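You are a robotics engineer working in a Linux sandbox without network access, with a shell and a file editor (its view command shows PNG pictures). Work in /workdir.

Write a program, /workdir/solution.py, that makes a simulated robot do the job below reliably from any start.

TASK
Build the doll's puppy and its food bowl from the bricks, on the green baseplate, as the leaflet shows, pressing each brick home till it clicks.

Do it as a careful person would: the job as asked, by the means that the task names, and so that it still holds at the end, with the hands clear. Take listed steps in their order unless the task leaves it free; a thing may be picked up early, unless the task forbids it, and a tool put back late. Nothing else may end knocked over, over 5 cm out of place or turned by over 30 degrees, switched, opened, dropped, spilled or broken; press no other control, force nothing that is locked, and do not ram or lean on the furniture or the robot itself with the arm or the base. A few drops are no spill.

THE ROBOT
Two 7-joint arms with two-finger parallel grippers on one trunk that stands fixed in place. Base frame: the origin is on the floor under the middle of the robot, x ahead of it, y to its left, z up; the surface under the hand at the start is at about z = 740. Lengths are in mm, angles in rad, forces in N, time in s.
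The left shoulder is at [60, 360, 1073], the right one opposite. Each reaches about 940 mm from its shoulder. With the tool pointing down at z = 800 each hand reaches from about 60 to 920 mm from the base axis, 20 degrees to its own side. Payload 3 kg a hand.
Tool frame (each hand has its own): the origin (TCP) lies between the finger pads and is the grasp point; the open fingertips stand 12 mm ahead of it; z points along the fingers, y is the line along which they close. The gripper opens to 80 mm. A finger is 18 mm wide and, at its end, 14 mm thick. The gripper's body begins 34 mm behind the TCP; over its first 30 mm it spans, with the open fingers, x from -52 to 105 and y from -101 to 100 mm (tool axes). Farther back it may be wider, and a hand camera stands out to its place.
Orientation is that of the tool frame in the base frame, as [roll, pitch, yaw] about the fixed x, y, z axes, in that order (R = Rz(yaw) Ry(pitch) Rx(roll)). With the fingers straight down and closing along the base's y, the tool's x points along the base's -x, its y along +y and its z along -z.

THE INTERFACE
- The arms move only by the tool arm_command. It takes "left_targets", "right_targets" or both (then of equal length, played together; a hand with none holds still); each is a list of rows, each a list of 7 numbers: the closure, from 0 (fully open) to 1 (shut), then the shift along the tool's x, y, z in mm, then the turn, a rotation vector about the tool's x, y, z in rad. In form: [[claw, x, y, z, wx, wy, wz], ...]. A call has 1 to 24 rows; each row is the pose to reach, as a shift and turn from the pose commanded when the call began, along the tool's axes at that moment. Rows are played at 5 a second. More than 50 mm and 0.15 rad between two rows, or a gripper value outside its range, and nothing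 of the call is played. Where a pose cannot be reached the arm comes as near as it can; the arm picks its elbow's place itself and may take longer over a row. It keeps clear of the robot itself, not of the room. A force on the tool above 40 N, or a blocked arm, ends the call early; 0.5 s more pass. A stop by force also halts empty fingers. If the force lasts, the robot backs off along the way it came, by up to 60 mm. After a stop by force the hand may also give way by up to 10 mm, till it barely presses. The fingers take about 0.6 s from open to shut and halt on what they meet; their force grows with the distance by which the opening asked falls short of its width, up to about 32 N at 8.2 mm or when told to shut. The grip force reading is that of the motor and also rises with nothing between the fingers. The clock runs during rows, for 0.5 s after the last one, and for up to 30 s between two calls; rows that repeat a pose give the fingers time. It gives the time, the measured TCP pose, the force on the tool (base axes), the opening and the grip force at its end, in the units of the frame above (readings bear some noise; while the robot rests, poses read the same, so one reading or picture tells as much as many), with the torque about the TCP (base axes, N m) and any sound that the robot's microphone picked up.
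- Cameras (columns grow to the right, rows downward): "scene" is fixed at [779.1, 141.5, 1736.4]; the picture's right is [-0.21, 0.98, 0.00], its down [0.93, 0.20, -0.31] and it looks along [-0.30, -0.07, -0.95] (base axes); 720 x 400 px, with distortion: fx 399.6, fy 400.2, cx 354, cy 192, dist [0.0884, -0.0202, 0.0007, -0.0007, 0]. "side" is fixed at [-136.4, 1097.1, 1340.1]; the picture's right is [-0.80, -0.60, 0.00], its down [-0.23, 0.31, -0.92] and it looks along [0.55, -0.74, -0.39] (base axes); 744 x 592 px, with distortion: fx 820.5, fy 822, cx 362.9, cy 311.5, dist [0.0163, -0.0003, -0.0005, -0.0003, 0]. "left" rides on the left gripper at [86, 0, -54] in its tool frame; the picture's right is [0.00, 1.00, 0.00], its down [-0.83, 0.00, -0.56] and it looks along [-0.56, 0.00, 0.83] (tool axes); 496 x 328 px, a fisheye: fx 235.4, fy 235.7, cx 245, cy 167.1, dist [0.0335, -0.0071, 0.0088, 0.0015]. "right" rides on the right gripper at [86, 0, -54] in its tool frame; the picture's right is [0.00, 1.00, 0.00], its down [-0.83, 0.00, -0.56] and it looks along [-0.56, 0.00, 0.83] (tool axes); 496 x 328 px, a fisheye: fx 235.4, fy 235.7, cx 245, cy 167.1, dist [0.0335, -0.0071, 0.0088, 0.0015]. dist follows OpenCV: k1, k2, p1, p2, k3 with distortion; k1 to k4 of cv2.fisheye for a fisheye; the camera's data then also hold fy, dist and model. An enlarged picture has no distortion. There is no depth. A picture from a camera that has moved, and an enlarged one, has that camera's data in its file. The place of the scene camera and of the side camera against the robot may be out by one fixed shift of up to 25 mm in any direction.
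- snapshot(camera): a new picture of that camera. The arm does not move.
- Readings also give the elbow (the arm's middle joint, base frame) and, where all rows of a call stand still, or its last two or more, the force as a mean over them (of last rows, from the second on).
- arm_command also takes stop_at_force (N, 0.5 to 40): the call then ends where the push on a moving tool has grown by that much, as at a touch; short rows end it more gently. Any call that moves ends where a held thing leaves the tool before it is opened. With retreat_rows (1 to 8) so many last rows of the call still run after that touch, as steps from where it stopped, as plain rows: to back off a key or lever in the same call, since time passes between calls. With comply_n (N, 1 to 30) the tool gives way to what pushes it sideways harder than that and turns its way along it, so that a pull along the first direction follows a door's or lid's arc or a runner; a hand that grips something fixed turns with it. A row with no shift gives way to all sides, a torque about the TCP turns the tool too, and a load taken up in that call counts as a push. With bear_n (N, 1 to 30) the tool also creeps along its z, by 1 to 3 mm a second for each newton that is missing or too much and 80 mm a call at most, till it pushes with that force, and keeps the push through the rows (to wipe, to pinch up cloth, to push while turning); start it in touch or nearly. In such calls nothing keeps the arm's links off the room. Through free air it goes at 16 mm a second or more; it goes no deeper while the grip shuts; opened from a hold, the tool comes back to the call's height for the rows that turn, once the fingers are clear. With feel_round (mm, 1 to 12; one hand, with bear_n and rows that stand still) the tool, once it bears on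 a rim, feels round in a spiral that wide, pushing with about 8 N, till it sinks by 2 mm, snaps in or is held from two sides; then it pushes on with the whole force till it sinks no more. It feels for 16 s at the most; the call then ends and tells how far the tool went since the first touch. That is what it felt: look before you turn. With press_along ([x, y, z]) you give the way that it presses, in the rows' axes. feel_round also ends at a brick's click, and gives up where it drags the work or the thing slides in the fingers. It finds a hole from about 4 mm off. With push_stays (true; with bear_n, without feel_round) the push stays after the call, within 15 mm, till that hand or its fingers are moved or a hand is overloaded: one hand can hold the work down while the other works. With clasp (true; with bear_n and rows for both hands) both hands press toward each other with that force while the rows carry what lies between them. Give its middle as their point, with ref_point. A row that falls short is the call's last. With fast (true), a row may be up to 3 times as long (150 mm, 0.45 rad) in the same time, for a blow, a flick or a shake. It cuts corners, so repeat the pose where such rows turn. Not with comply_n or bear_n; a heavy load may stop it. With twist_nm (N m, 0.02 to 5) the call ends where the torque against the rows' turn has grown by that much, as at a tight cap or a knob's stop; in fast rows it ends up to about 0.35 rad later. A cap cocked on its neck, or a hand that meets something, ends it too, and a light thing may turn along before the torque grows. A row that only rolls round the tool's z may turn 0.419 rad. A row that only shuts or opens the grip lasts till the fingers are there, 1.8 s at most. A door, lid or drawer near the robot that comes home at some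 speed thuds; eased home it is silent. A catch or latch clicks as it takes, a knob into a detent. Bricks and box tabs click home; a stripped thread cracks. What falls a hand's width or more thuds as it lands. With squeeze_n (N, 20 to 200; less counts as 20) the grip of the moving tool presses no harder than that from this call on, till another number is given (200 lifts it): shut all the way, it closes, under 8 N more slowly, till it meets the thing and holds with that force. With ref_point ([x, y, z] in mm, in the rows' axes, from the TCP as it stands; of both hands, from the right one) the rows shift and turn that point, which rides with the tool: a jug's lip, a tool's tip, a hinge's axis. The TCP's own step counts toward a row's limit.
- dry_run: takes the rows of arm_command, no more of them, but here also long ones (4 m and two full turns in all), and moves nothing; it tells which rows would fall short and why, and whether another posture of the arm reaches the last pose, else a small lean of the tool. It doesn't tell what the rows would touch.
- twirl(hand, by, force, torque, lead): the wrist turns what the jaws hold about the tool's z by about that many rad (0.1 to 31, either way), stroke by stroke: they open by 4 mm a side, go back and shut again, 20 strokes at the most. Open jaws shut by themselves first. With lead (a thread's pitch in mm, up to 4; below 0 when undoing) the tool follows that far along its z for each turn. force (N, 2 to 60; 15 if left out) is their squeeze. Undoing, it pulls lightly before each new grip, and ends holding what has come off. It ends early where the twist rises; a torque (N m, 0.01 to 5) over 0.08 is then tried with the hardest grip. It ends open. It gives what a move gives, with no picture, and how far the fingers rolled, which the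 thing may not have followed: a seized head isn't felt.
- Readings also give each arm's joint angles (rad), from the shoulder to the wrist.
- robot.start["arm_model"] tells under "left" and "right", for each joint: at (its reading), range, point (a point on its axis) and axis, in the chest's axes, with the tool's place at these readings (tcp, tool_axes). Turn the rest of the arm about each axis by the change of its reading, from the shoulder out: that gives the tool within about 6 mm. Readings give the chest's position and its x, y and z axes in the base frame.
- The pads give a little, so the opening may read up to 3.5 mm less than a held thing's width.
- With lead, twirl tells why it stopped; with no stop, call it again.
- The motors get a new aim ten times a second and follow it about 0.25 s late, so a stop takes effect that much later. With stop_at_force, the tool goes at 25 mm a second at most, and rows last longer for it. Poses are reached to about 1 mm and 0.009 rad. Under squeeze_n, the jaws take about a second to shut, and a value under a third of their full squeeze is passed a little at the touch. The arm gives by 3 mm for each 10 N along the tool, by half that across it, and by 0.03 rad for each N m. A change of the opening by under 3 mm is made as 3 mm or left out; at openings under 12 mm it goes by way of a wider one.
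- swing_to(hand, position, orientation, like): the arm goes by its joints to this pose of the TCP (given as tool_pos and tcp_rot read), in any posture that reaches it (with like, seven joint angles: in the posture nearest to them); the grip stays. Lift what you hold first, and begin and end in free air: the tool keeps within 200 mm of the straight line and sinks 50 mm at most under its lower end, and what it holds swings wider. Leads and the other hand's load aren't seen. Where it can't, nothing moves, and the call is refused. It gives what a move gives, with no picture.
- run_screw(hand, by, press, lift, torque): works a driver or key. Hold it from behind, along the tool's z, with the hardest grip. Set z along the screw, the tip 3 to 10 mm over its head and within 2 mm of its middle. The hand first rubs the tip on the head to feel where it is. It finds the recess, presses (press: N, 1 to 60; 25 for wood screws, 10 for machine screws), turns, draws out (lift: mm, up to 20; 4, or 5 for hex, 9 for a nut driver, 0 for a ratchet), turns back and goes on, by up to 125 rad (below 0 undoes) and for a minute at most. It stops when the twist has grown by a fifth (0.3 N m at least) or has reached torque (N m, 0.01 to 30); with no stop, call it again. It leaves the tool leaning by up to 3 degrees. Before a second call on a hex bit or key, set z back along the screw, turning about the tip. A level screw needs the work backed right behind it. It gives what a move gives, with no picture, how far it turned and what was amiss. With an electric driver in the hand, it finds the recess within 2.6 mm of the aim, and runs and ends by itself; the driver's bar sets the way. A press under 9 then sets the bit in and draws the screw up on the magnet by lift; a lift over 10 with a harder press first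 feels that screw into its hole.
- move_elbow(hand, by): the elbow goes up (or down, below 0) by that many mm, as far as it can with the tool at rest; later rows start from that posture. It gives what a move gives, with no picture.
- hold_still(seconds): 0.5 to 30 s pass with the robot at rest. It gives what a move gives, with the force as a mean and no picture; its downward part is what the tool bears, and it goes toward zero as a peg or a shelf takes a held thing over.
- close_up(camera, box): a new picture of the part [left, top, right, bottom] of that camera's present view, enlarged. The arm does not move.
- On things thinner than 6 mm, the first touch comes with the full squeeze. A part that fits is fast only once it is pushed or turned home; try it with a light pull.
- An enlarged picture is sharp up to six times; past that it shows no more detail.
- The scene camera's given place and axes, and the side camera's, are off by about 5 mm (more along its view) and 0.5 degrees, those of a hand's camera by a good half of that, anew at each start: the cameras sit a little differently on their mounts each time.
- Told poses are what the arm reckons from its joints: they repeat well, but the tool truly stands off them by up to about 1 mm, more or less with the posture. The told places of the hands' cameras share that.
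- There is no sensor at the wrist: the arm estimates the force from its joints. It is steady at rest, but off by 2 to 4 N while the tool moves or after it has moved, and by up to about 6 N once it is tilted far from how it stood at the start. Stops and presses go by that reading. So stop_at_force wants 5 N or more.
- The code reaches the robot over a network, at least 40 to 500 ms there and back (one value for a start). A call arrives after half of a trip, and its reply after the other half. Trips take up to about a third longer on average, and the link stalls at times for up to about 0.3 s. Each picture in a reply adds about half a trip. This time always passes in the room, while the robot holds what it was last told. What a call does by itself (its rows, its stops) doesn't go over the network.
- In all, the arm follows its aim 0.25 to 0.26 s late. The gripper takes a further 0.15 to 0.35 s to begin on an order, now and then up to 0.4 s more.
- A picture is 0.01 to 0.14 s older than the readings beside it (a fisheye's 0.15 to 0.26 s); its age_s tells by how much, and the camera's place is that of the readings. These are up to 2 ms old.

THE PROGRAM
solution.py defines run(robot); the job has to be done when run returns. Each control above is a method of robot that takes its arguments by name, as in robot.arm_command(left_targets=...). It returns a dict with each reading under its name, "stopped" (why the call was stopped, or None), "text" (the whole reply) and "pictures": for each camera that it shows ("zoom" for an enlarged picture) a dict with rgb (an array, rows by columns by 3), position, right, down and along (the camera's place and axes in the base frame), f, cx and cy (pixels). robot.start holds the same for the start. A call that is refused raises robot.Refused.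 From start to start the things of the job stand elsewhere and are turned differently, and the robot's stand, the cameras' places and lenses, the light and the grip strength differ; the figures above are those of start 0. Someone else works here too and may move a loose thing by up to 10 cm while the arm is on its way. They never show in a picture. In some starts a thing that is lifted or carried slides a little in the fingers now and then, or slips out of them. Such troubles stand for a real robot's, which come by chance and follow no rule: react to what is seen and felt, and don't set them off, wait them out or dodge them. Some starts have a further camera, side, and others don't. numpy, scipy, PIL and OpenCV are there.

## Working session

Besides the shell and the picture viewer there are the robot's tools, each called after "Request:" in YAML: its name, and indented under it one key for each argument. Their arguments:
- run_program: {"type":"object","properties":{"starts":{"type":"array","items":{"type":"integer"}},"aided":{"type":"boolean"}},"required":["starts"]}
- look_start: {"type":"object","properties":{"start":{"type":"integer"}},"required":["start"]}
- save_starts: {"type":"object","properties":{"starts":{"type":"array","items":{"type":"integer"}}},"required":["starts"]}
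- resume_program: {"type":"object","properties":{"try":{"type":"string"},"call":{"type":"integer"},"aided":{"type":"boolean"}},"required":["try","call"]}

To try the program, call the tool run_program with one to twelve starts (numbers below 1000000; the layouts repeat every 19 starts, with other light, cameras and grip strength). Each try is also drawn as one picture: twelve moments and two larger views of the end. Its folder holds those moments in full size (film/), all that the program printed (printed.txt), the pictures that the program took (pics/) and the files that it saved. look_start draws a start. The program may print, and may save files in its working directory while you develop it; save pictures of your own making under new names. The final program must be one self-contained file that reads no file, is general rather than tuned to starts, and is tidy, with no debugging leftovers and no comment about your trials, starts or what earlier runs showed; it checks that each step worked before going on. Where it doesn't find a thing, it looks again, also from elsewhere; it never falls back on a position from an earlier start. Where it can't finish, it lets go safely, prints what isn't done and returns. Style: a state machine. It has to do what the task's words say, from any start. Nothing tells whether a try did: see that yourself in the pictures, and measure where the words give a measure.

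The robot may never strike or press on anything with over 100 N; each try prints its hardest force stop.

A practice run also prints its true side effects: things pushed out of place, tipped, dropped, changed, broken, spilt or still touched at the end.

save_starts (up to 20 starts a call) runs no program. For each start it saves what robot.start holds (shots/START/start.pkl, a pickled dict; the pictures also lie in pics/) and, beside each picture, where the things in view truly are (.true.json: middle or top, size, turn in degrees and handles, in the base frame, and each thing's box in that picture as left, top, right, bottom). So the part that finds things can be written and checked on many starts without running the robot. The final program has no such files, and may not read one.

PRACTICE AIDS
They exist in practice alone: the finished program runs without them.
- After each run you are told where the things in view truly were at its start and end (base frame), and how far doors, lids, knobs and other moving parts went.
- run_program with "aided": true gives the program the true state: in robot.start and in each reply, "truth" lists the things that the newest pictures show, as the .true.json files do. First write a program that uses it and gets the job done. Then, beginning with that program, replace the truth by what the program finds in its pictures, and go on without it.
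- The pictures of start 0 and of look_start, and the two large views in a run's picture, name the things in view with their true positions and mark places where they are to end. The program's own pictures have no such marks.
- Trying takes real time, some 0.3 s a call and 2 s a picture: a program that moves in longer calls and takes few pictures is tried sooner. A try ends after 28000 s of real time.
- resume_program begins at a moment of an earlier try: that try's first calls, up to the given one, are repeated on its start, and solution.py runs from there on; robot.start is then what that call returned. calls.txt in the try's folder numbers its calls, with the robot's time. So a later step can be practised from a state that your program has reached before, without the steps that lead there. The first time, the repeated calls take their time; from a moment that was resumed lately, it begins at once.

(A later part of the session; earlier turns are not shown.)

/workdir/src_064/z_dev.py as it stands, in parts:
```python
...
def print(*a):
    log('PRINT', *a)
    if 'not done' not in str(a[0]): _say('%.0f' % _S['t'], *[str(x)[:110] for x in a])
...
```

```bash
cd /workdir && cat src/e_planning.py
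```

```text
# ---------------------------------------------------------------- what is where, and how to take it

LOOK_BACK = 38.0    # how far short of a piece the hand stops to look at it
RELEASE = 7.0       # how much the fingers open to let go
LEAST_ROOM = 1.2    # between the gripper and anything that it is not to touch
LOWEST_TRAVEL = TABLE + 62
SLIDE_LENGTH = 60.0
HEADINGS = np.arange(24) * np.pi / 12


def gripper_blocks(opening):
    return np.concatenate([finger_blocks(opening), np.array([PALM] + HOUSING, float) + [-4, 4]])


def lowest_point(tool, blocks):
    return tool[2, 3] + (blocks * tool[2, :3, None]).min(2).sum(1).min()


RIGHTING_LEANS = [(lean, lowest_point(FINGERS_DOWN @ turn(y=lean), gripper_blocks(WIDEST)))
                  for lean in np.radians(np.arange(-45, 61, 4.5))]


def clearance(tool, opening, points, load=None):
    """The room left round the gripper (and a load: shape, pose in the tool) as it comes in along its z."""
    blocks = gripper_blocks(opening)
    if load is not None:
        hull = apply(load[1], load[0].hull)
        blocks = np.concatenate([blocks, [np.c_[hull.min(0), hull.max(0)]]])
    lowest = lowest_point(tool, blocks)
    if lowest < TABLE + LEAST_ROOM / 2:
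        return lowest - TABLE - LEAST_ROOM
    local = apply(inverse(tool), points)
    local = local[(np.abs(local[:, :2]) < 140).all(1) & (local[:, 2] < blocks[:, 2, 1].max() + 30)]
    beside = np.maximum(blocks[:, None, :2, 0] - local[:, :2], local[:, :2] - blocks[:, None, :2, 1])
    gaps = np.maximum(beside.max(2), local[:, 2] - blocks[:, 2, 1:])
    return float(gaps.min(initial=30.0))


def nearby(points, pose, radius):
    return points[np.linalg.norm(points[:, :2] - pose[:2, 3], axis=1) < radius]


def thinned(clouds):
    """Clouds of points as one, without the points that all but repeat another."""
    points = np.vstack([np.empty((0, 3)), *clouds])
    return points[np.unique(points // 5, axis=0, return_index=True)[1]]


def room_at_seat(tool, grip, points):
    return min(clearance(tool, grip.width + spare, points) for spare in (0, RELEASE))


def drawn_back(tool, distance=LOOK_BACK):
    return tool @ shift(z=-distance)


@dataclass(eq=False)
class Grip:
    """The tool's pose in a piece's frame, the width between the fingers, and how awkward that is.

    The ending is the piece's pose when it is set down again, but for its place and heading.
    """
    hold: np.ndarray
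    width: float
    cost: float
    ending: np.ndarray = field(default_factory=lambda: shift(z=TABLE))


def tip_height(shape):
    """How far over a piece's underside the fingertips end."""
    return 6.5 if shape.height > PLATE else 1.7


def leaning(lean):
    """The tool's pose, leaning about the closing line, whose fingertips come down to the origin."""
    return FINGERS_DOWN @ turn(y=lean) @ shift(FINGER_HALF * np.sign(lean), 0, -TIP)


def grips_on(shape, offsets, leans):
    """Grips on parallel sides, shifted along the fingers' width and leaning."""
    for quarter, along, lean in product(range(0, 4, 2 if shape.sloped else 1), offsets, np.radians(leans)):
        length, width = 2 * np.roll(shape.half, quarter)
        if width < WIDEST - 12 and abs(along) <= length / 2 - 4:
            hold = turn(z=quarter * QUARTER) @ shift(along, 0, tip_height(shape)) @ leaning(lean)
            yield Grip(hold, width, abs(along) + 200 * abs(lean) + abs(width - 32) / 4)


def pad_share(shape, hold, gap):
    """How much of the poorer pad has the piece under it, with the pads that far apart."""
    pad = np.array(list(product(np.linspace(-8.6, 8.6, 12), [gap / 2], np.linspace(-4, TIP - 0.5, 12))))
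    return min((depth_inside(apply(hold, pad * [1, side, 1]), [(shape, np.eye(4))]) > 0).mean() for side in (1, -1))


def toppling(shape, pose):
    """How badly a piece let go in a pose lands: upright below 0.5, on a side up to 1.5, else on its top."""
    up = pose[2, :3] / np.r_[shape.half, shape.height / 2]
    return np.arctan2(np.abs(up[:2]).max(), up[2]) / QUARTER


def righted(shape, hold):
    """The most upright pose in which a piece can be let go on the table, over the origin, and what that costs."""
    options = []
    for lean, lowest in RIGHTING_LEANS:
        pose = FINGERS_DOWN @ turn(y=lean) @ inverse(hold)
        bottom = apply(pose, shape.hull)[:, 2].min()
        drop = max(0.5, bottom - lowest + 1.5)
        if drop < 6:
            cost = np.interp(toppling(shape, pose), [0, 0.25, 0.5, 1.0, 1.4, 2], [0, 30, 250, 300, 700, 750])
            cost += 60 * np.arccos(np.clip(pose[2, 2], -1, 1)) + 30 * abs(lean) + 6 * drop
            options.append((cost, shift(*-apply(pose, shape.middle)[:2], TABLE + drop - bottom) @ pose))
    return min(options, key=lambda option: option[0], default=(np.inf, None))


def stray_grips(piece, play):
    """Grips on opposite faces of a piece that lies anyhow, with some play along them; the best first."""
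    shape, down = piece.kind.shape, -piece.pose[2, :3]
    grips = []
    for across in [*np.eye(3), *-np.eye(3)]:
        low, high = np.sort(shape.hull @ across)[[0, -1]]
        if abs(across @ down) > 0.65 or high - low > WIDEST - 12:
            continue
        along = np.cross(across, down) / np.linalg.norm(np.cross(across, down))
        frame = shift(*shape.middle + ((low + high) / 2 - shape.middle @ across) * across)
        frame[:3, :3] = np.c_[-along, across, np.cross(across, along)]
        bottom = apply(inverse(frame), shape.hull)[:, 2].min()
        gap = max(high - low - 2 - 2 * STUD_HEIGHT * abs(across[2]), 0)
        for lean, aside, up in product(np.radians((-29.5, -20, -10, 0, 10, 20, 30, 38, 45)),
                                       (0, -6, 6, -11, 11, -17, 17, -24, 24), (1.5, 2.5, 4, 7, 11, 16, 22)):
            hold = frame @ shift(aside, 0, bottom + up) @ leaning(lean)
            share = min(pad_share(shape, shift(*error * along) @ hold, gap) for error in (-play, play))
            if share > 0.04:
                cost, ending = righted(shape, hold)
                cost += 30 * abs(lean) + 4 / share + 60 * abs(across[2]) + abs(aside) / 2
                grips.append(Grip(hold, high - low, cost, ending))
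    return sorted((grip for grip in grips if grip.ending is not None), key=lambda grip: grip.cost)


def pushing_tools(piece, way, hands):
    """Poses of a hand's shut fingers behind a piece that is to go a certain way, or else bearing on its top."""
    surface = apply(piece.pose, piece.kind.shape.surface)
    top = surface[:, 2].max()
    contacts = (8, 0), (4, 0), (2, 0), (2, 0.5 * piece.kind.shape.half.min())
    leans = np.radians((0, 10, -10, 20, -20, 30, 42))
    for (depth, ahead), lean, hand, yaw in product(contacts, leans, hands, HEADINGS):
        tips = np.r_[surface[surface[:, 2] > top - depth, :2].mean(0), top - depth] + ahead * way
        tool = level(*tips, hand.azimuth(tips) + yaw) @ leaning(lean)
        if hand.side_lean(tool) > 0.5:
            continue
        if depth > 2:
            behind = (shift(*-back * way) @ tool for back in range(14, 66, 3))
            tool = next((tool for tool in behind if clearance(tool, 0, surface) > LEAST_ROOM), None)
        if tool is not None:
            yield hand, tool


@dataclass(eq=False)
class Job:
    """One hand takes one piece, from the given one of its like poses, to a seat or to a spot on the table."""
    hand: Hand
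    piece: Piece
    source: np.ndarray
    grip: Grip
    opening: float
    cost: float
    seat: Seat = None
    spot: np.ndarray = None
    sliding: bool = False

    @property
    def tool(self):
        return self.source @ self.grip.hold


class Table:
    """What is known of the things on the table."""

    def __init__(self, hands):
        self.hands = hands
        self.base = None
        self.built, self.loose, self.tried = [], [], []
        self.leaflets = self.clutter = np.empty((0, 3))
        self.known_top = np.empty((0, 2), np.float32)

    @property
    def open_seats(self):
        return [seat for seat in PLAN if seat not in self.built]

    def parts(self, seats=None):
        """The baseplate and the pieces on it as shapes with poses in the baseplate's frame."""
        seats = self.built if seats is None else seats
        return [(BASEPLATE.shape, np.eye(4))] + [(seat.kind.shape, seat.pose) for seat in seats]

    def bodies(self, seats=None):
        return [] if self.base is None else [(shape, self.base @ at) for shape, at in self.parts(seats)]

    @property
    def top(self):
        """The height of what is built, over the table."""
        return max(at[2, 3] + shape.top for shape, at in self.parts())

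    def obstacles(self, without=None, seats=None):
        bodies = self.bodies(seats) + [piece.body for piece in self.loose if piece is not without]
        return np.vstack([self.leaflets, self.clutter] + [apply(at, shape.surface) for shape, at in bodies])

    def sure_of(self, kind):
        """The loose pieces of a kind that were seen well, but no more than the open seats call for."""
        pieces = sorted((piece for piece in self.loose if piece.kind is kind), key=lambda piece: -piece.score)
        return [piece for piece in pieces if piece.score > FAIRLY][:self.wanted(kind)]

    def wanted(self, kind):
        return sum(seat.kind is kind for seat in self.open_seats)

    def missing(self):
        return [kind for kind in KINDS if len(self.sure_of(kind)) < self.wanted(kind)]

    def known(self):
        built = [Piece(seat.kind, self.base @ seat.pose) for seat in self.built]
        return [Piece(BASEPLATE, self.base)] + built + [piece for kind in KINDS for piece in self.sure_of(kind)]

    def locate_baseplate(self, scans):
        """Brings the baseplate's pose up to date from (plan view, labels) pairs."""
        pose, score = max((find_baseplate(*scan, self.parts(), self.base) for scan in scans), key=lambda fit: fit[1])
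        if score > (FAINT if self.base is None else FAIRLY):
            self.base = levelled(pose, TABLE)
            if not self.built:
                self.base = min(Piece(BASEPLATE, self.base).like_poses(), key=self.remoteness)

    def take_stock(self, scans):
        """Brings the baseplate's pose and the loose pieces up to date."""
        self.locate_baseplate(scans)
        found = []
        for plan, labels in scans:
            labels = np.where(silhouettes(plan, self.bodies()), UNSEEN, labels)
            found += find_pieces(plan, labels)
            self.loose = [piece for piece in self.loose if not is_gone(plan, labels, piece)]
        for piece in sorted(found, key=lambda piece: -piece.score):
            rivals = [other for other in self.loose if piece.covers(other) or other.covers(piece)]
            if not any(other.astray or other.score > piece.score for other in rivals):
                self.loose = [other for other in self.loose if other not in rivals] + [piece]

    def admit(self, piece):
        """Takes in a piece that was looked at from all sides, in place of what it was taken for before."""
        known = self.known()
        self.loose = [other for other in self.loose if other in known or apart(piece.pose, other.pose) > 25] + [piece]
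        distance = np.linalg.norm(self.clutter[:, :2] - piece.pose[:2, 3], axis=1)
        self.clutter = self.clutter[distance > np.linalg.norm(piece.kind.shape.half) + 20]

    def take_surroundings(self, scans):
        """Notes the leaflets, the clutter, and where there surely is table top."""
        bodies = self.bodies() + [piece.body for piece in self.loose]
        boards, clutter = [], []
        for plan, labels in scans:
            taken = silhouettes(plan, bodies)
            found = find_leaflets(plan, np.where(taken, WOOD, labels), self.base[0, 3])
            clutter.append(find_clutter(plan, labels, taken | covered_by(plan, found)))
            boards += found
        self.leaflets, self.clutter = thinned(boards), thinned(clutter)
        sure = [self.base] + [piece.pose for piece in self.loose if piece.score > FAIRLY]
        self.known_top = np.vstack([self.known_top, np.float32(sure)[:, :2, 3]])

    def remoteness(self, base):
        """How far the arms have to stretch to build on a baseplate in this pose."""
        return sum(min(np.linalg.norm((base @ seat.pose)[:2, 3] - hand.shoulder[:2]) for hand in self.hands) ** 8
                   for seat in PLAN)

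    def open_side(self, seat):
        """The direction (x, y in the seat's frame) away from the built pieces that stand against a seat."""
        away = np.zeros(2)
        for other in self.built:
            corners = apply(inverse(seat.pose) @ other.pose, other.kind.shape.hull)
            low, high = corners.min(0), corners.max(0)
            gaps = np.maximum(low[:2], -high[:2]) - seat.kind.shape.half
            if high[2] > STUD_HEIGHT + 1 and gaps.max() < 1 and gaps.min() < -1:
                away[gaps.argmax()] -= np.sign(low[gaps.argmax()])
        return away

    def seat_grips(self, seat, hand, seats=None):
        """The grips with which a hand can set a piece on its seat, and what each costs there."""
        points = nearby(self.obstacles(seats=seats), self.base, 260)
        options = []
        for grip in grips_on(seat.kind.shape, (0, -3.5, 3.5), (0, -10, 10, -20, 20)):
            tool = self.base @ seat.pose @ grip.hold
            slack = min(hand.slack(tool), hand.slack(raised(tool, 45)))
            cost = grip.cost + max(0, 40 - slack)
            if slack < 8 or (options and cost > min(cost for _, cost in options) + 40):
                continue
            if room_at_seat(tool, grip, points) >= LEAST_ROOM:
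                options.append((grip, cost))
        return options

    def was_tried(self, tool):
        """How often a piece was gone for with about this tool pose, in vain."""
        return sum(apart(tool, old) < 40 and abs(wrap(heading(tool) - heading(old))) < 0.3 for old in self.tried)

    def picks(self, hand, piece, grips, points):
        """The ways in which a hand can take a piece with the given (grip, cost) pairs."""
        points = nearby(points, piece.pose, 320)
        for source, (grip, cost) in product(piece.like_poses(), grips):
            tool = source @ grip.hold
            slack = min(hand.slack(tool), hand.slack(drawn_back(tool)))
            if slack < 4:
                continue
            for spare in (15, 11, 8):
                room = clearance(tool, grip.width + spare, points)
                if room >= spare / 4:
                    cost += max(0, 40 - slack) + 3 * (15 - spare) + 3 * max(0, 10 - room)
                    cost += np.linalg.norm(tool[:3, 3] - hand.shoulder) / 20 + 2 * abs(hand.roll(tool))
                    cost += 40 * hand.side_lean(tool)
                    cost += 200 * max(0, 0.45 - piece.score) + 150 * self.was_tried(tool)
                    yield Job(hand, piece, source, grip, grip.width + spare, cost)
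                    break

    def free_picks(self, piece, points):
        """Any way at all of taking a piece; a leaning tool is tried only where an upright one fails."""
        for leans in ((0,), (-12, 12, -24, 24), (30, 35, 39, 42, 45)):
            grips = [(grip, grip.cost) for grip in grips_on(piece.kind.shape, (0, -11, 11, -27, 27), leans)]
            jobs = [job for hand in self.hands for job in self.picks(hand, piece, grips, points)]
            yield from sorted(jobs, key=lambda job: job.cost)

    def direct_jobs(self, seat):
        jobs = []
        for hand in self.hands:
            grips = self.seat_grips(seat, hand)
            for piece in self.loose:
                if piece.kind is seat.kind and not piece.astray:
                    jobs += self.picks(hand, piece, grips, self.obstacles(piece))
        for job in jobs:
            job.seat = seat
            job.cost += apart(job.source, self.base) / 30
        return sorted(jobs, key=lambda job: job.cost)

    def inside_top(self, place):
        """How far a place (x, y) lies inside the known part of the table top."""
        return cv2.pointPolygonTest(cv2.convexHull(self.known_top), tuple(map(float, place)), True)

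    def spots(self, piece):
        """Free places on the known part of the table top, the handiest first."""
        ranges = (np.arange(low, high, 20.0) for low, high in zip(self.known_top.min(0), self.known_top.max(0)))
        grid = np.array([place for place in product(*ranges) if self.inside_top(place) > 0])
        points = self.obstacles(piece)
        room = cKDTree(points[:, :2]).query(grid)[0] - np.linalg.norm(piece.kind.shape.half)
        cost = np.linalg.norm(grid - [480, 0], axis=1) - 4 * np.minimum(room, 40)
        return [grid[i] for i in np.argsort(cost) if room[i] > 8]

    def set_downs(self, job):
        """Poses on the table in which a job's hand can leave its piece."""
        points, hand, hold = self.obstacles(job.piece), job.hand, job.grip.hold
        for x, y in self.spots(job.piece)[:None if job.piece.astray else 80]:
            spots = [level(x, y, 0, yaw) @ job.grip.ending for yaw in HEADINGS[::1 if job.piece.astray else 2]]
            for spot in sorted(spots, key=lambda spot: hand.side_lean(spot @ hold)):
                tool = spot @ hold
                if hand.side_lean(tool) < 0.4 and hand.slack(tool) > 30 and clearance(tool, job.opening, points) > 6:
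                    yield spot

    def halfway_spots(self, job):
        """The spots for a piece that is astray where it lands upright, or can be turned further from."""
        kind, points = job.piece.kind, self.obstacles(job.piece)
        landing = toppling(kind.shape, job.grip.ending)
        onward = None
        for spot in islice(self.set_downs(job), 150):
            there = Piece(kind, spot)
            onward = onward or [(grip, 0) for grip in stray_grips(there, 2.0)
                                if toppling(kind.shape, grip.ending) < landing - 0.5][:60]
            if landing < 0.5 or any(any(self.picks(hand, there, onward, points)) for hand in self.hands):
                yield spot

    def rescue(self, piece):
        """A job that takes a piece that is astray to a free spot, and turns it as far upright as may be.

        Where there is no room to come in square to it, the closing fingers square it.
        """
        points = nearby(self.obstacles(), piece.pose, 320)
        middle = apply(piece.pose, piece.kind.shape.middle)
        for twist in (0, 0.13, -0.13, 0.26, -0.26, 0.39, -0.39):
            squared = Piece(piece.kind, level(*middle, twist) @ shift(*-middle) @ piece.pose, piece.score)
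            jobs = (job for grip in stray_grips(piece, 2.0 + 16 * abs(twist)) for hand in self.hands
                    for job in self.picks(hand, squared, [(grip, grip.cost)], points))
            for count in (30, 60, 120):
                for job in sorted(islice(jobs, count), key=lambda job: job.cost)[:15]:
                    job.piece = piece
                    job.spot = next(self.halfway_spots(job), None)
                    if job.spot is not None:
                        return job
        return None

    def open_ways(self, piece):
        """Directions in which a piece can be pushed into the open and stay on the table, the freest first."""
        points = self.obstacles(piece)
        walls = cKDTree(points[points[:, 2] > TABLE + BASEPLATE.shape.top + 1, :2])
        middle, ways = apply(piece.pose, piece.kind.shape.middle), []
        for way in (turn(z=angle)[:3, 0] for angle in HEADINGS):
            path = np.linspace(middle, middle + SLIDE_LENGTH * way, 7)[:, :2]
            room = walls.query(path, distance_upper_bound=100)[0].clip(max=100)
            if room.min() > min(room[0] - 8, 22) and self.inside_top(path[-1]) > min(self.inside_top(path[0]), -25):
                ways.append((room[-1], way))
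        return [way for _, way in sorted(ways, key=lambda entry: -entry[0])]

    def relay(self, piece):
        """A job that sets a piece down where it can be taken to its seat from."""
        seat = next((seat for seat in self.open_seats if seat.kind is piece.kind), None)
        if seat is None or piece.astray:
            return None
        later = self.built + self.open_seats[:self.open_seats.index(seat)]
        grips = {hand: self.seat_grips(seat, hand, later) for hand in self.hands}
        fair = 70 + min((cost for options in grips.values() for _, cost in options), default=0)
        points = self.obstacles(piece, later)
        for job in islice(self.free_picks(piece, self.obstacles(piece)), 8):
            for spot in self.set_downs(job):
                if any(onward.cost < fair for hand in self.hands
                       for onward in self.picks(hand, Piece(piece.kind, spot), grips[hand], points)):
                    job.spot = spot
                    return job
        return None

    def slide(self, piece):
        """A job in which the shut fingers push or drag a piece that cannot be gripped to where it can."""
        points = nearby(self.obstacles(piece), piece.pose, 320)
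        for way in self.open_ways(piece):
            steps = np.array([shift(*length * way) for length in np.linspace(0, SLIDE_LENGTH, 7)])
            end = steps[-1] @ piece.pose
            if not piece.astray and not any(self.free_picks(Piece(piece.kind, end), points)):
                continue
            for hand, tool in pushing_tools(piece, way, self.hands):
                clear = (hand.slack(pose) > 4 and clearance(pose, 0, points) > LEAST_ROOM for pose in steps @ tool)
                if not self.was_tried(tool) and all(clear):
                    grip = Grip(inverse(piece.pose) @ tool, 0.0, 0.0)
                    return Job(hand, piece, piece.pose, grip, 0.0, 0.0, spot=end, sliding=True)
        return None

    def crown_of(self, seat):
        """Where a built piece is pressed, in its own frame; an overhanging one is pressed through what covers it."""
        crown = np.array([*seat.kind.shape.crown, 0.0])
        for other in self.built if seat.overhanging else [seat]:
            at = inverse(seat.pose) @ other.pose
            if (np.abs(apply(inverse(at), crown)[:2]) < other.kind.shape.half).all():
                crown[2] = max(crown[2], at[2, 3] + other.kind.shape.top)
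        return crown

    def presses(self):
        """Jobs in which the shut fingers press the built pieces that they can get at, the weakest joints first."""
        points, jobs = nearby(self.obstacles(), self.base, 260), []
        for seat in sorted(reversed(self.built), key=lambda seat: not seat.overhanging):
            piece, crown, options = Piece(seat.kind, self.base @ seat.pose), self.crown_of(seat), []
            leans = np.radians((0,) if len(seat.kind.shape.studs) else (0, -10, 10, -20, 20))
            for hand, quarter, along, lean in product(self.hands, range(4), (0, -3.5, 3.5, -7, 7), leans):
                hold = shift(*crown) @ turn(z=quarter * QUARTER) @ shift(x=along) @ leaning(lean)
                tool = piece.pose @ hold
                if hand.slack(tool) > 8 and clearance(raised(tool, 3), 0, points) > LEAST_ROOM:
                    room = min(clearance(raised(tool, up), 0, points) for up in (3, 30, 60, 90))
                    cost = abs(along) + 40 * abs(lean) + max(0, 40 - hand.slack(tool)) + abs(hand.roll(tool))
                    if room > LEAST_ROOM:
                        options.append(Job(hand, piece, piece.pose, Grip(hold, 0.0, 0.0), 0.0, cost - 8 * room, seat))
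            jobs += sorted(options, key=lambda job: job.cost)[:1]
        return jobs

    def endangered(self, job):
        """A piece that can be taken now, but no longer once this job's piece is seated."""
        for piece in self.loose:
            if piece is not job.piece and apart(piece.pose, self.base) < 260:
                later, now = self.obstacles(piece, self.built + [job.seat]), self.obstacles(piece)
                if not any(self.free_picks(piece, later)) and any(self.free_picks(piece, now)):
                    return piece
        return None

    def next_job(self):
        """The next piece to seat, or else a move that makes that possible."""
        strays = [piece for piece in self.loose if piece.astray]
        for job in filter(None, chain(map(self.rescue, strays), map(self.slide, strays))):
            return job
        seat = self.open_seats[0]
        jobs = self.direct_jobs(seat)
        if jobs:
            threatened = self.endangered(jobs[0])
            return (threatened and self.relay(threatened)) or jobs[0]
        wanted = [piece for piece in self.loose if piece.kind is seat.kind]
        neighbours = [piece for piece in self.loose if piece.kind is not seat.kind
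                      and any(apart(piece.pose, other.pose) < 90 for other in wanted)]
        moves = chain(map(self.relay, wanted + neighbours), map(self.slide, wanted))
        return next(filter(None, moves), None)

    def way(self, hand, target, load=None):
        """The stops of the lowest clear way to a pose; a load is kept low until near the end."""
        points = self.obstacles()
        start, opening = hand.pose, max(hand.width, hand.opening)
        for detour, rise in product((0, 120, 240), np.arange(0, 300, 25.0)):
            ends = [raised(end, max(0, LOWEST_TRAVEL + rise - end[2, 3])) for end in (start, target)]
            direct = hand.line(*ends, 20.0)
            if detour:
                ends.insert(1, shift(x=-detour) @ direct[len(direct) // 2])
            elif load is not None and apart(*ends) > 200:
                near = next(pose for pose in direct if apart(pose, target) < 150)
                ends.insert(1, raised(near, min(0, ends[0][2, 3] - near[2, 3])))
            poses = [pose for a, b in zip(ends, ends[1:]) for pose in hand.line(a, b, 25.0)]
            if all(hand.slack(pose) > 0 and clearance(pose, opening, points, load) > 12 for pose in poses):
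                stops = [stop for stop, last in zip(ends + [target], [start] + ends) if not np.allclose(stop, last)]
                return stops or [target]
        raise Trouble(f"there is no clear way for the {hand.side} hand")
```

View /workdir/v/m.png

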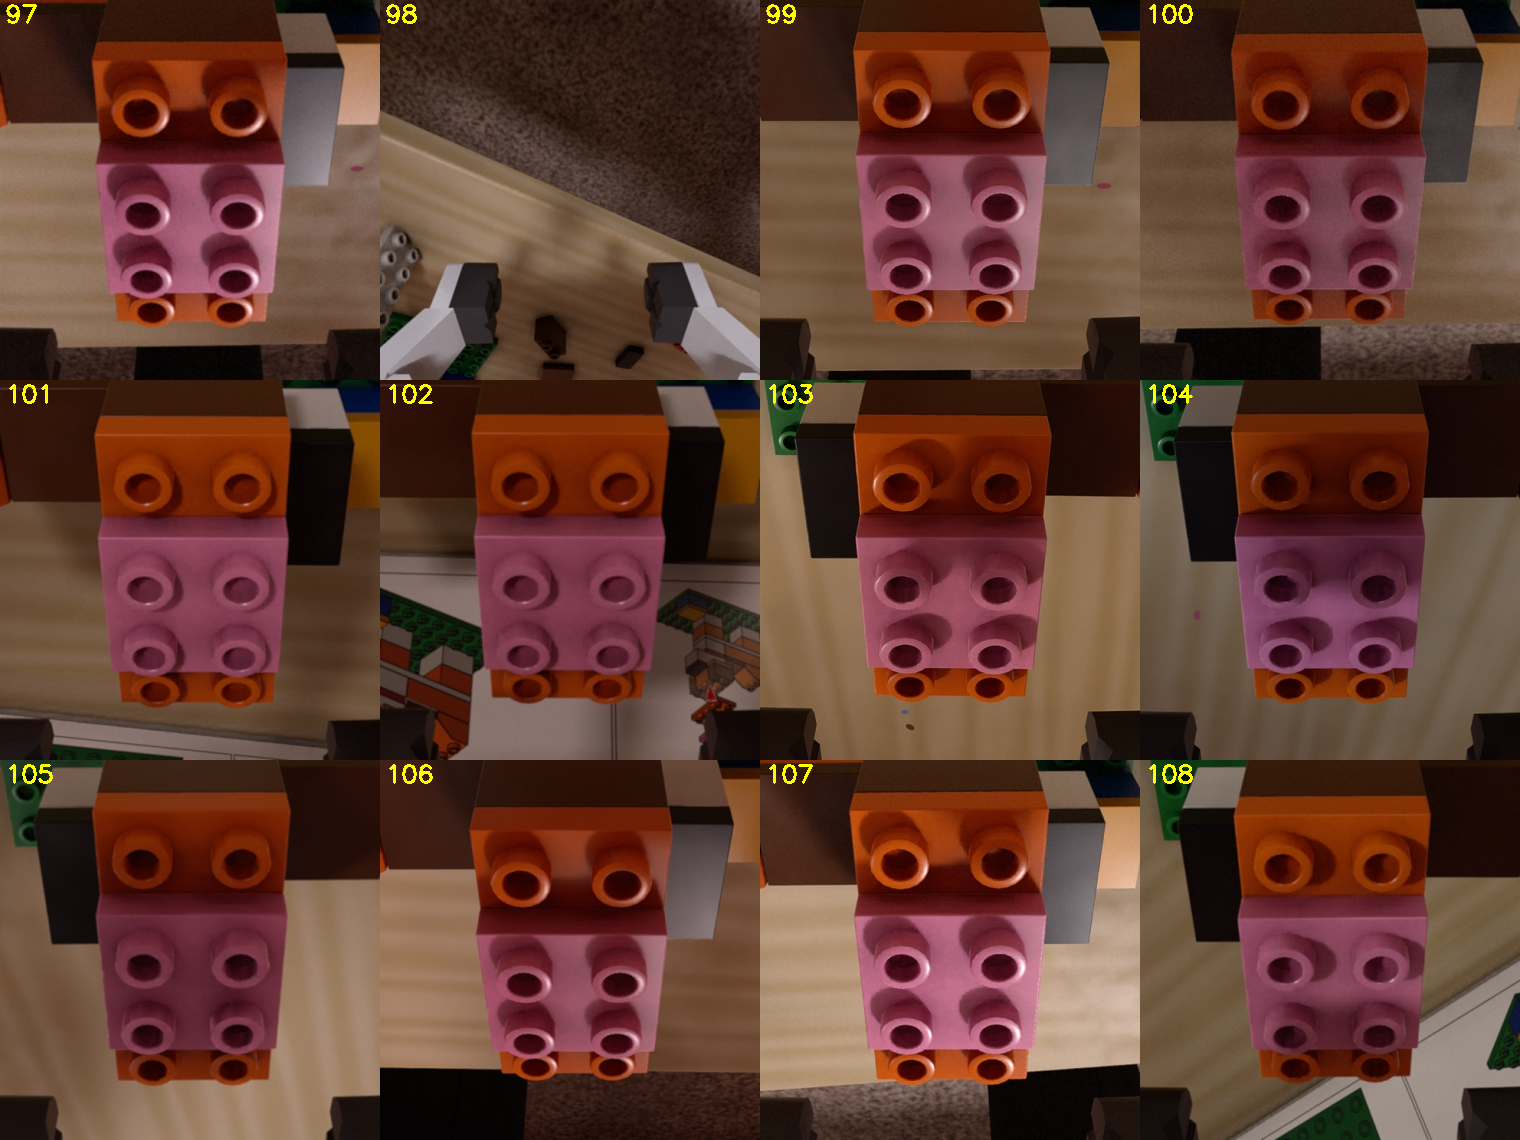

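```bash
cd /workdir && ls runs/064_start98/pics | grep png | sed -n '85,140p' | tr '\n' ' '; cat rp.py; cat > mont.py <<'EOF'
import sys, glob, cv2, numpy as np, os
run, lo, hi = sys.argv[1], int(sys.argv[2]), int(sys.argv[3])
fs = [f for f in sorted(glob.glob(f'runs/{run}/pics/*.png')) if lo <= int(os.path.basename(f).split('_')[0]) <= hi]
W = int(sys.argv[4]) if len(sys.argv) > 4 else 250
cols = 1500 // W
tiles = []
for f in fs:
    im = cv2.imread(f); s = W / max(im.shape[:2]); im = cv2.resize(im, None, fx=s, fy=s, interpolation=cv2.INTER_AREA)
    t = np.zeros((W, W, 3), np.uint8); t[:im.shape[0], :im.shape[1]] = im[:W, :W]
    cv2.putText(t, os.path.basename(f)[:-4], (3, 16), 0, 0.55, (0, 255, 255), 2); tiles.append(t)
while len(tiles) % cols: tiles.append(np.zeros((W, W, 3), np.uint8))
cv2.imwrite('v/m2.png', np.vstack([np.hstack(tiles[i:i + cols]) for i in range(0, len(tiles), cols)]))
print(len(fs))
EOF
```

```text
216_zoom.png 219_zoom.png 222_zoom.png 225_zoom.png 226_zoom.png 228_zoom.png 230_zoom.png 233_zoom.png 236_zoom.png 240_zoom.png 243_zoom.png 246_zoom.png 249_zoom.png 257_zoom.png 258_zoom.png 259_zoom.png 260_zoom.png 263_zoom.png 265_zoom.png 268_zoom.png 271_zoom.png 280_zoom.png 281_zoom.png 282_zoom.png 283_zoom.png 287_zoom.png 289_zoom.png 291_zoom.png 293_zoom.png 311_zoom.png 313_zoom.png 315_zoom.png 318_zoom.png 322_zoom.png 324_zoom.png 326_zoom.png 328_zoom.png 340_zoom.png 342_zoom.png 345_zoom.png 347_zoom.png 351_zoom.png 352_zoom.png 353_zoom.png 354_zoom.png 355_zoom.png 356_zoom.png 359_zoom.png 360_zoom.png 361_zoom.png 362_zoom.png 363_zoom.png 364_zoom.png 368_zoom.png 369_zoom.png 370_zoom.png # replay of an unaided run's pictures offline: b, views = replay(run, start, upto_state_count)
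from dv import *
import json, glob
class Fake:
    Refused = RuntimeError
    def __init__(s, start): s.start = pickle.load(open('/workdir/shots/%d/start.pkl' % start, 'rb'))
def replay(run, start, widths={}):
    files = sorted(glob.glob('/workdir/runs/%s/pics/*_zoom.json' % run), key=lambda f: int(f.split('/')[-1].split('_')[0]))
    b = Builder(Fake(start)); views = []
    for h in b.hands: h.told = h.mount.copy()
    def photograph(h, points, margin=0.0):
        f = files[len(views)]; p = json.load(open(f))
        h.pose = camera_pose(p) @ inverse(h.told)
        v = View(cv2.imread(f[:-4] + 'png')[..., ::-1].copy(), h.pose @ h.mount, p['f'], (p['cx'], p['cy']), (h.pose, h.width)); views.append(v); return v
    def play(h, poses, **k): h.pose = h.aim = poses[-1]; h.width = min(h.opening, 79.9)
    Hand.photograph = photograph; Hand.play = play; Hand.raise_elbow = Hand.swing_home = lambda h: None
    return b, views
def ps(p): return '[%.0f %.0f %.0f | %.0f tilt %.0f]' % (*p[:3, 3], np.degrees(heading(p)), np.degrees(np.arccos(np.clip(p[2, 2], -1, 1))))
if __name__ == '__main__':
    b, views = replay(sys.argv[1], int(sys.argv[2]))
    while b.state not in (State.REACH, State.FINISH):
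        s = b.state; b.state = getattr(b, s.name.lower())()
        print(s, len(views), 'missing', [k.name for k in b.table.missing()], [(k.name, p.round()) for k, p in b.suspects])
        if s in (State.SURVEY, State.HUNT): print('   ', '; '.join('%s %s %.2f' % (p.kind.name, ps(p.pose), p.score) for p in b.table.loose if p.score < 0.5 or p.kind.colour == 'white' or p.astray))
    print(b.job.hand.side, b.job.piece.kind.name, ps(b.job.tool), b.job.sliding)
```

Request:
save_starts:
  starts: [98]

```text
shots/98: start.pkl, pics/000_scene.true.json, pics/000_right.true.json, pics/000_left.true.json, pics/000_side.true.json
```

```bash
cd /workdir && python mont.py 064_start98 243 348 250
```

```text
31
```

View /workdir/v/m2.png

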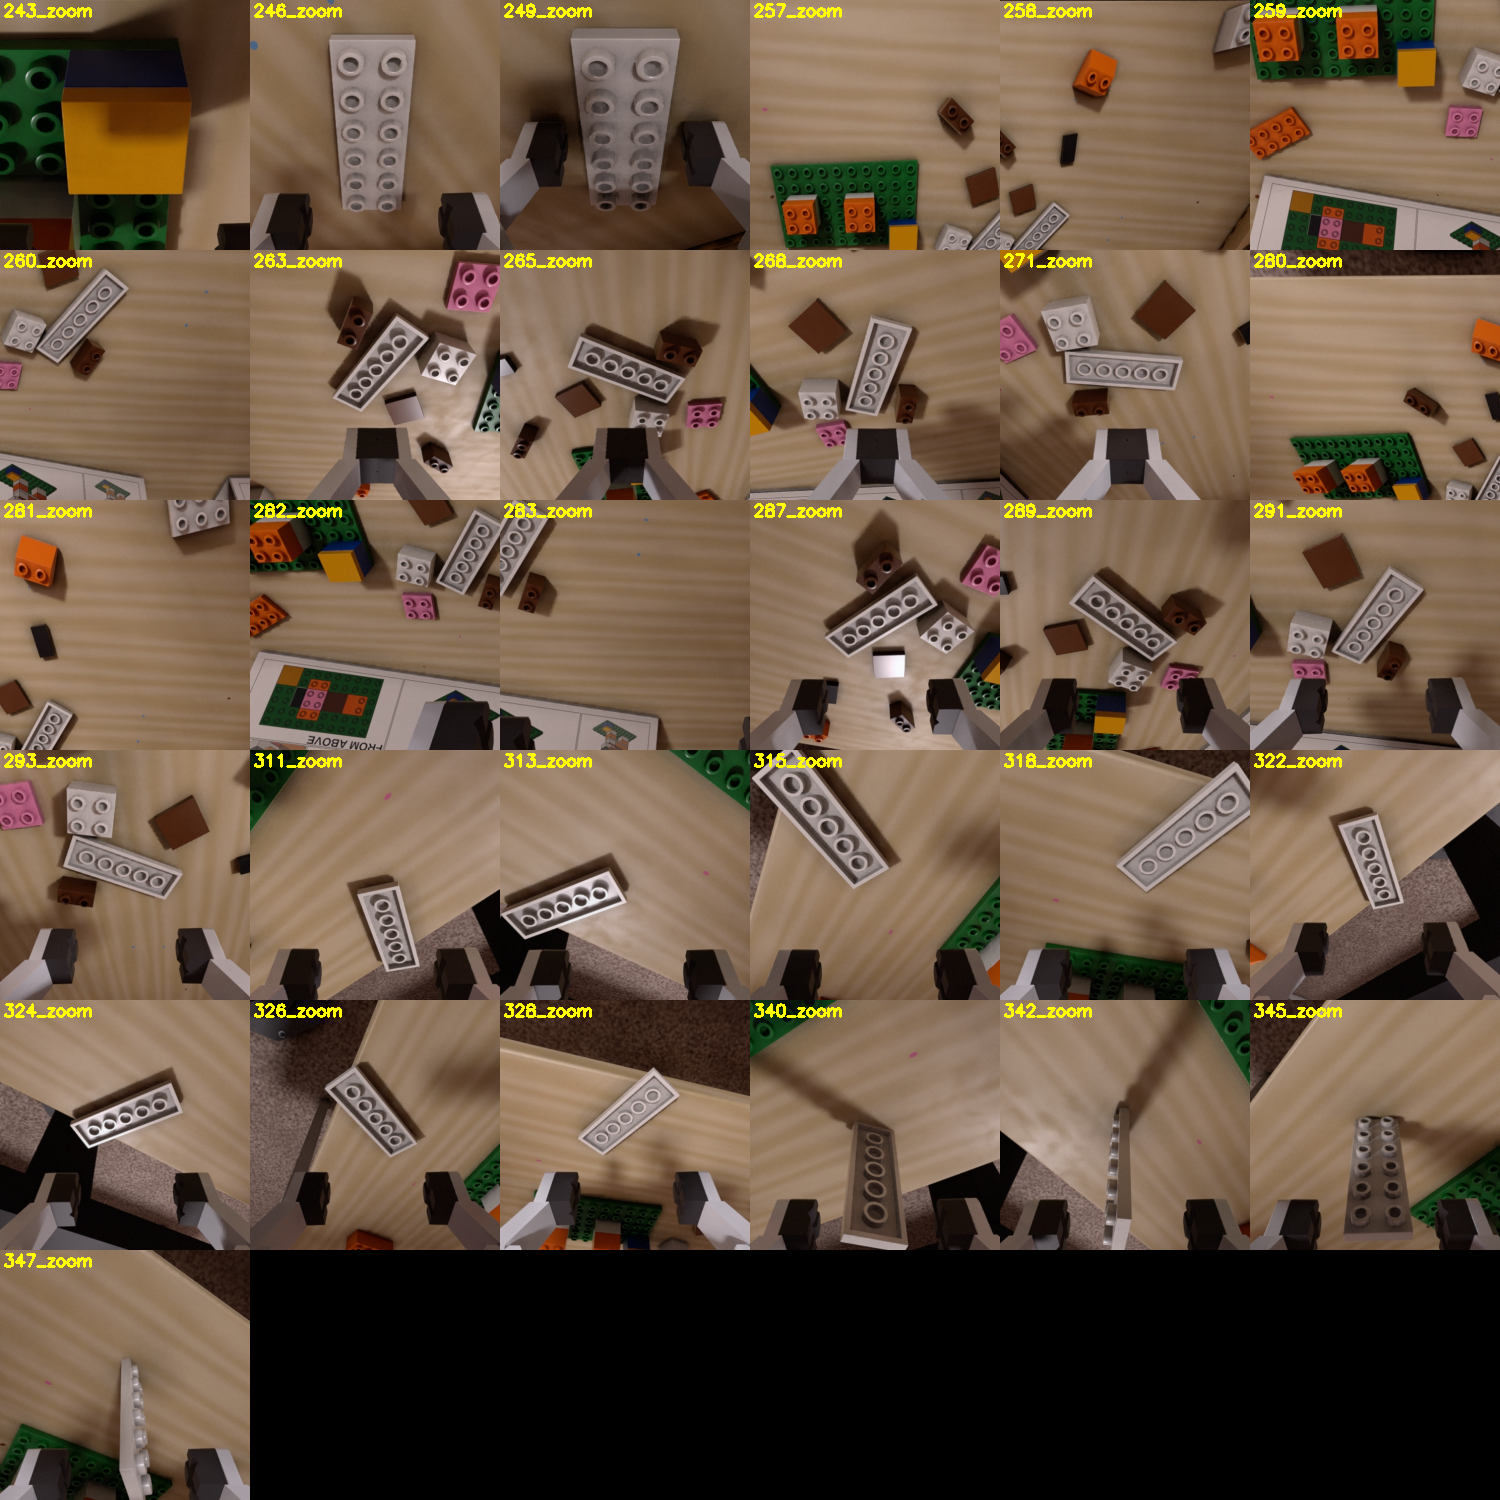

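```bash
cd /workdir && cat h1.py; cat dv.py; cat build.sh; cat xp.py; cat probe_head.py; cat x5.py
```

```text
# re-run recorded hunts offline
from dv import *
from multiprocessing import Pool
KK=KINDS+[BASEPLATE]
def tilt(q): return np.degrees(np.arccos(np.clip(q[2,2],-1,1)))
def views(R,n,c): return [View(cv2.imdecode(r['jpg'],1),r['pose'],r['f'],r['c'],(r['tool'],r['w'])) for r in R[n:n+c]]
def build(known): return [(KK[i].shape,q) for i,q in known if KK[i] is BASEPLATE or q[2,3]>741 and q[2,2]>.9999]
def one(a):
    d,n=a; R=pickle.load(open(d+'/rec.pkl','rb'))['rec']; k,place,known,old,c,truth=R[n]['hunt']
    t=time.time(); p=find_stray(views(R,n,c),KINDS[k],place,[Piece(KK[i],q) for i,q in known],build(known))
    f=lambda q:'NONE' if q is None else '%s t%.0f'%(q[:3,3].round(1),tilt(q))
    same=(old is None)==(p is None) and (old is None or np.linalg.norm(apply(old,KINDS[k].shape.middle)-apply(p.pose,KINDS[k].shape.middle))<1.5 and abs(tilt(old)-tilt(p.pose))<2.5)
    return '%s %s %d %s old %s new %s %s %.0fs'%('same' if same else 'DIFF',d[5:],n,KINDS[k].name,f(old),f(p and p.pose),p and '%.2f'%p.score,time.time()-t)
if __name__=='__main__':
    J=[]
    for d in sorted(sum((glob.glob('runs/%s*'%a) for a in sys.argv[1:]),[])):
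        ns=[r['n'] for r in pickle.load(open(d+'/rec.pkl','rb'))['rec'] if 'hunt' in r]
        J+=[(d,n) for n in ns[:12]]
    with Pool(2) as P_:
        for s in P_.imap(one,J): print(s,flush=True)
import pickle,time,sys,glob
exec(''.join(open(f).read() for f in sorted(glob.glob('/workdir/src/[a-y]_*.py'))))
np.set_printoptions(precision=2,suppress=True,linewidth=200)
def campose(p):
    T=np.eye(4);M=np.stack([p['right'],p['down'],p['along']],1);U,_,V=np.linalg.svd(M);T[:3,:3]=U@V;T[:3,3]=p['position'];return T
def mkview(p,corr=np.eye(4)): return View(p['rgb'],campose(p)@corr,p['f'],(p['cx'],p['cy']))
def tool(r):
    T=np.eye(4);T[:3,:3]=r['R'];T[:3,3]=r['p'];return T
def draw(view,items,k=2,gain=1.3):
    im=cv2.convertScaleAbs(cv2.resize(view.rgb,None,fx=k,fy=k,interpolation=cv2.INTER_CUBIC),alpha=gain)
    for n,(e,pose) in enumerate(items):
        for u in view.project(apply(pose,e.points)):
            cv2.circle(im,tuple(int(round(((x+.5)*k-.5)*16)) for x in u),14,[(0,255,255),(255,0,255),(0,255,0),(255,255,0)][n%4],-1,cv2.LINE_AA,4)
    return im
def save(ims,cols,name='m'):
    h=max(i.shape[0] for i in ims);w=max(i.shape[1] for i in ims)
    o=np.zeros((h*((len(ims)+cols-1)//cols),w*cols,3),np.uint8)
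    for n,i in enumerate(ims): o[h*(n//cols):h*(n//cols)+i.shape[0],w*(n%cols):w*(n%cols)+i.shape[1]]=i
    cv2.imwrite(f'/workdir/v/{name}.png',o[...,::-1])
LC=np.array([(200,170,120),(255,255,255),(255,120,0),(255,230,0),(110,50,10),(220,0,0),(255,100,200),(0,0,255),(0,160,0),(30,30,30),(90,0,90)],np.uint8)
def annotate(pv,found,labels=None):
    im=cv2.convertScaleAbs(pv.rgb,alpha=1.2) if labels is None else LC[labels]
    im=np.ascontiguousarray(im)
    for p in found:
        o=outline(pv,*p.body);cv2.polylines(im,[o],True,(0,255,255),1)
        cv2.putText(im,'%s %.2f'%(p.kind.name,p.score),(int(o[:,0].min())-20,int(o[:,1].min())-3),0,.42,(0,0,160),1,cv2.LINE_AA)
    return im
#!/bin/bash
# build.sh final | build.sh [experiment.py]
cd /workdir
if [ "$1" = final ]; then cat src/[a-y]_*.py > solution.py
else cat src/[a-y]_*.py > solution.py; sed "/^#EXPERIMENT/r ${1:-/dev/null}" src/z_dev.py >> solution.py; fi
python3 -m py_compile solution.py && wc -l solution.py
def run(robot):
    h = mk(robot, 'right'); h.shortfalls = 0; h.rest = shift(380, 500 * h.sign, 1060) @ FINGERS_DOWN
    def j(tag): print(tag, h.pose[:3, 3].round(), h.pose[:3, 2].round(2), h.last['right_joint angles'], h.cramped, h.last['right_wrist_force'])
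    h.come_to_rest(); j('start')
    h.hoist(); j('hoisted')
    h.untwist(); j('swung')

def mk(robot, side='left'):
    h = Hand.__new__(Hand); h.robot, h.side, h.heard = robot, side, Counter()
    h.sign = 1 if side == 'left' else -1; h.shoulder = np.array([60.0, 360.0 * h.sign, 1073.0])
    h.note(robot.start); h.aim = h.pose; h.opening = h.width
    h.heard.clear()
    note = h.note
    def g(r):
        note(r); h.last = r
    h.note = g
    return h
def say(h, tag):
    r = h.last
    print(tag, r[h.side + '_tool_pos'], 'F', r[h.side + '_wrist_force'], 'T', r[h.side + '_torque'], 'w', h.width, *[l for l in r['text'].splitlines() if l.startswith('heard')])
def tamp(h, above, dx, dy, force, stroke=4.0, z=884.0, tag='', yielding=True):
    at = above @ shift(dx, dy, above[2, 3] - z)
    h.set_opening(0); h.move(raised(at, 14)); h.touch_down(raised(at, 2.0), stride=6); idle = h.push
    for _ in range(12):
        lack = force - (h.push - idle)
        if lack < 0: break
        n = sum(h.heard.values())
        (h.bear_down if yielding else h.sink)(min(stroke, 1 + lack / STIFFNESS))
        if sum(h.heard.values()) > n: say(h, tag + ' stroke')
    say(h, tag + ' end')
    h.move(raised(at, 14), stride=6); say(h, tag + ' up')
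DEV.update(troubles=30,lines=0)
_ap=Builder.approach; _rng=None
def _a(b):
    global _rng
    T=b.table;job=b.job;h=job.hand
    if _rng is None: _rng=np.random.default_rng(int(abs(b.robot.start['left_tool_pos'][0])*10)+SEED)
    k=PLAN.index(job.seat)
    if k in _S.setdefault('done',[]) or _rng.random()>0.4 or len(_S['done'])>=7: return _ap(b)
    _S['done'].append(k)
    top=max(at[2,3]+s.top for s,at in T.parts()); gap=max(30.,top+14-job.seat.pose[2,3]); b.target=T.base@job.seat.pose
    end=b.over_seat(gap); stops=T.way(h,end,b.load); poses=h.route(*stops)
    far=[i for i,p in enumerate(poses) if apart(p,end)<_rng.choice([20,60,110,200])]
    h.play(poses[:far[0]+1]); log('DROP at',_ps(h.pose))
    h.opening=min(80,job.opening+10); h.play(poses[far[0]:far[0]+2] if _rng.random()<.5 else [h.aim]); h.set_opening(job.opening+10); h.set_opening(0)
    raise Trouble('DROP %d %s from %s'%(k,job.seat.kind.name,_ps(h.pose)))
Builder.approach=_a; SEED=7
```

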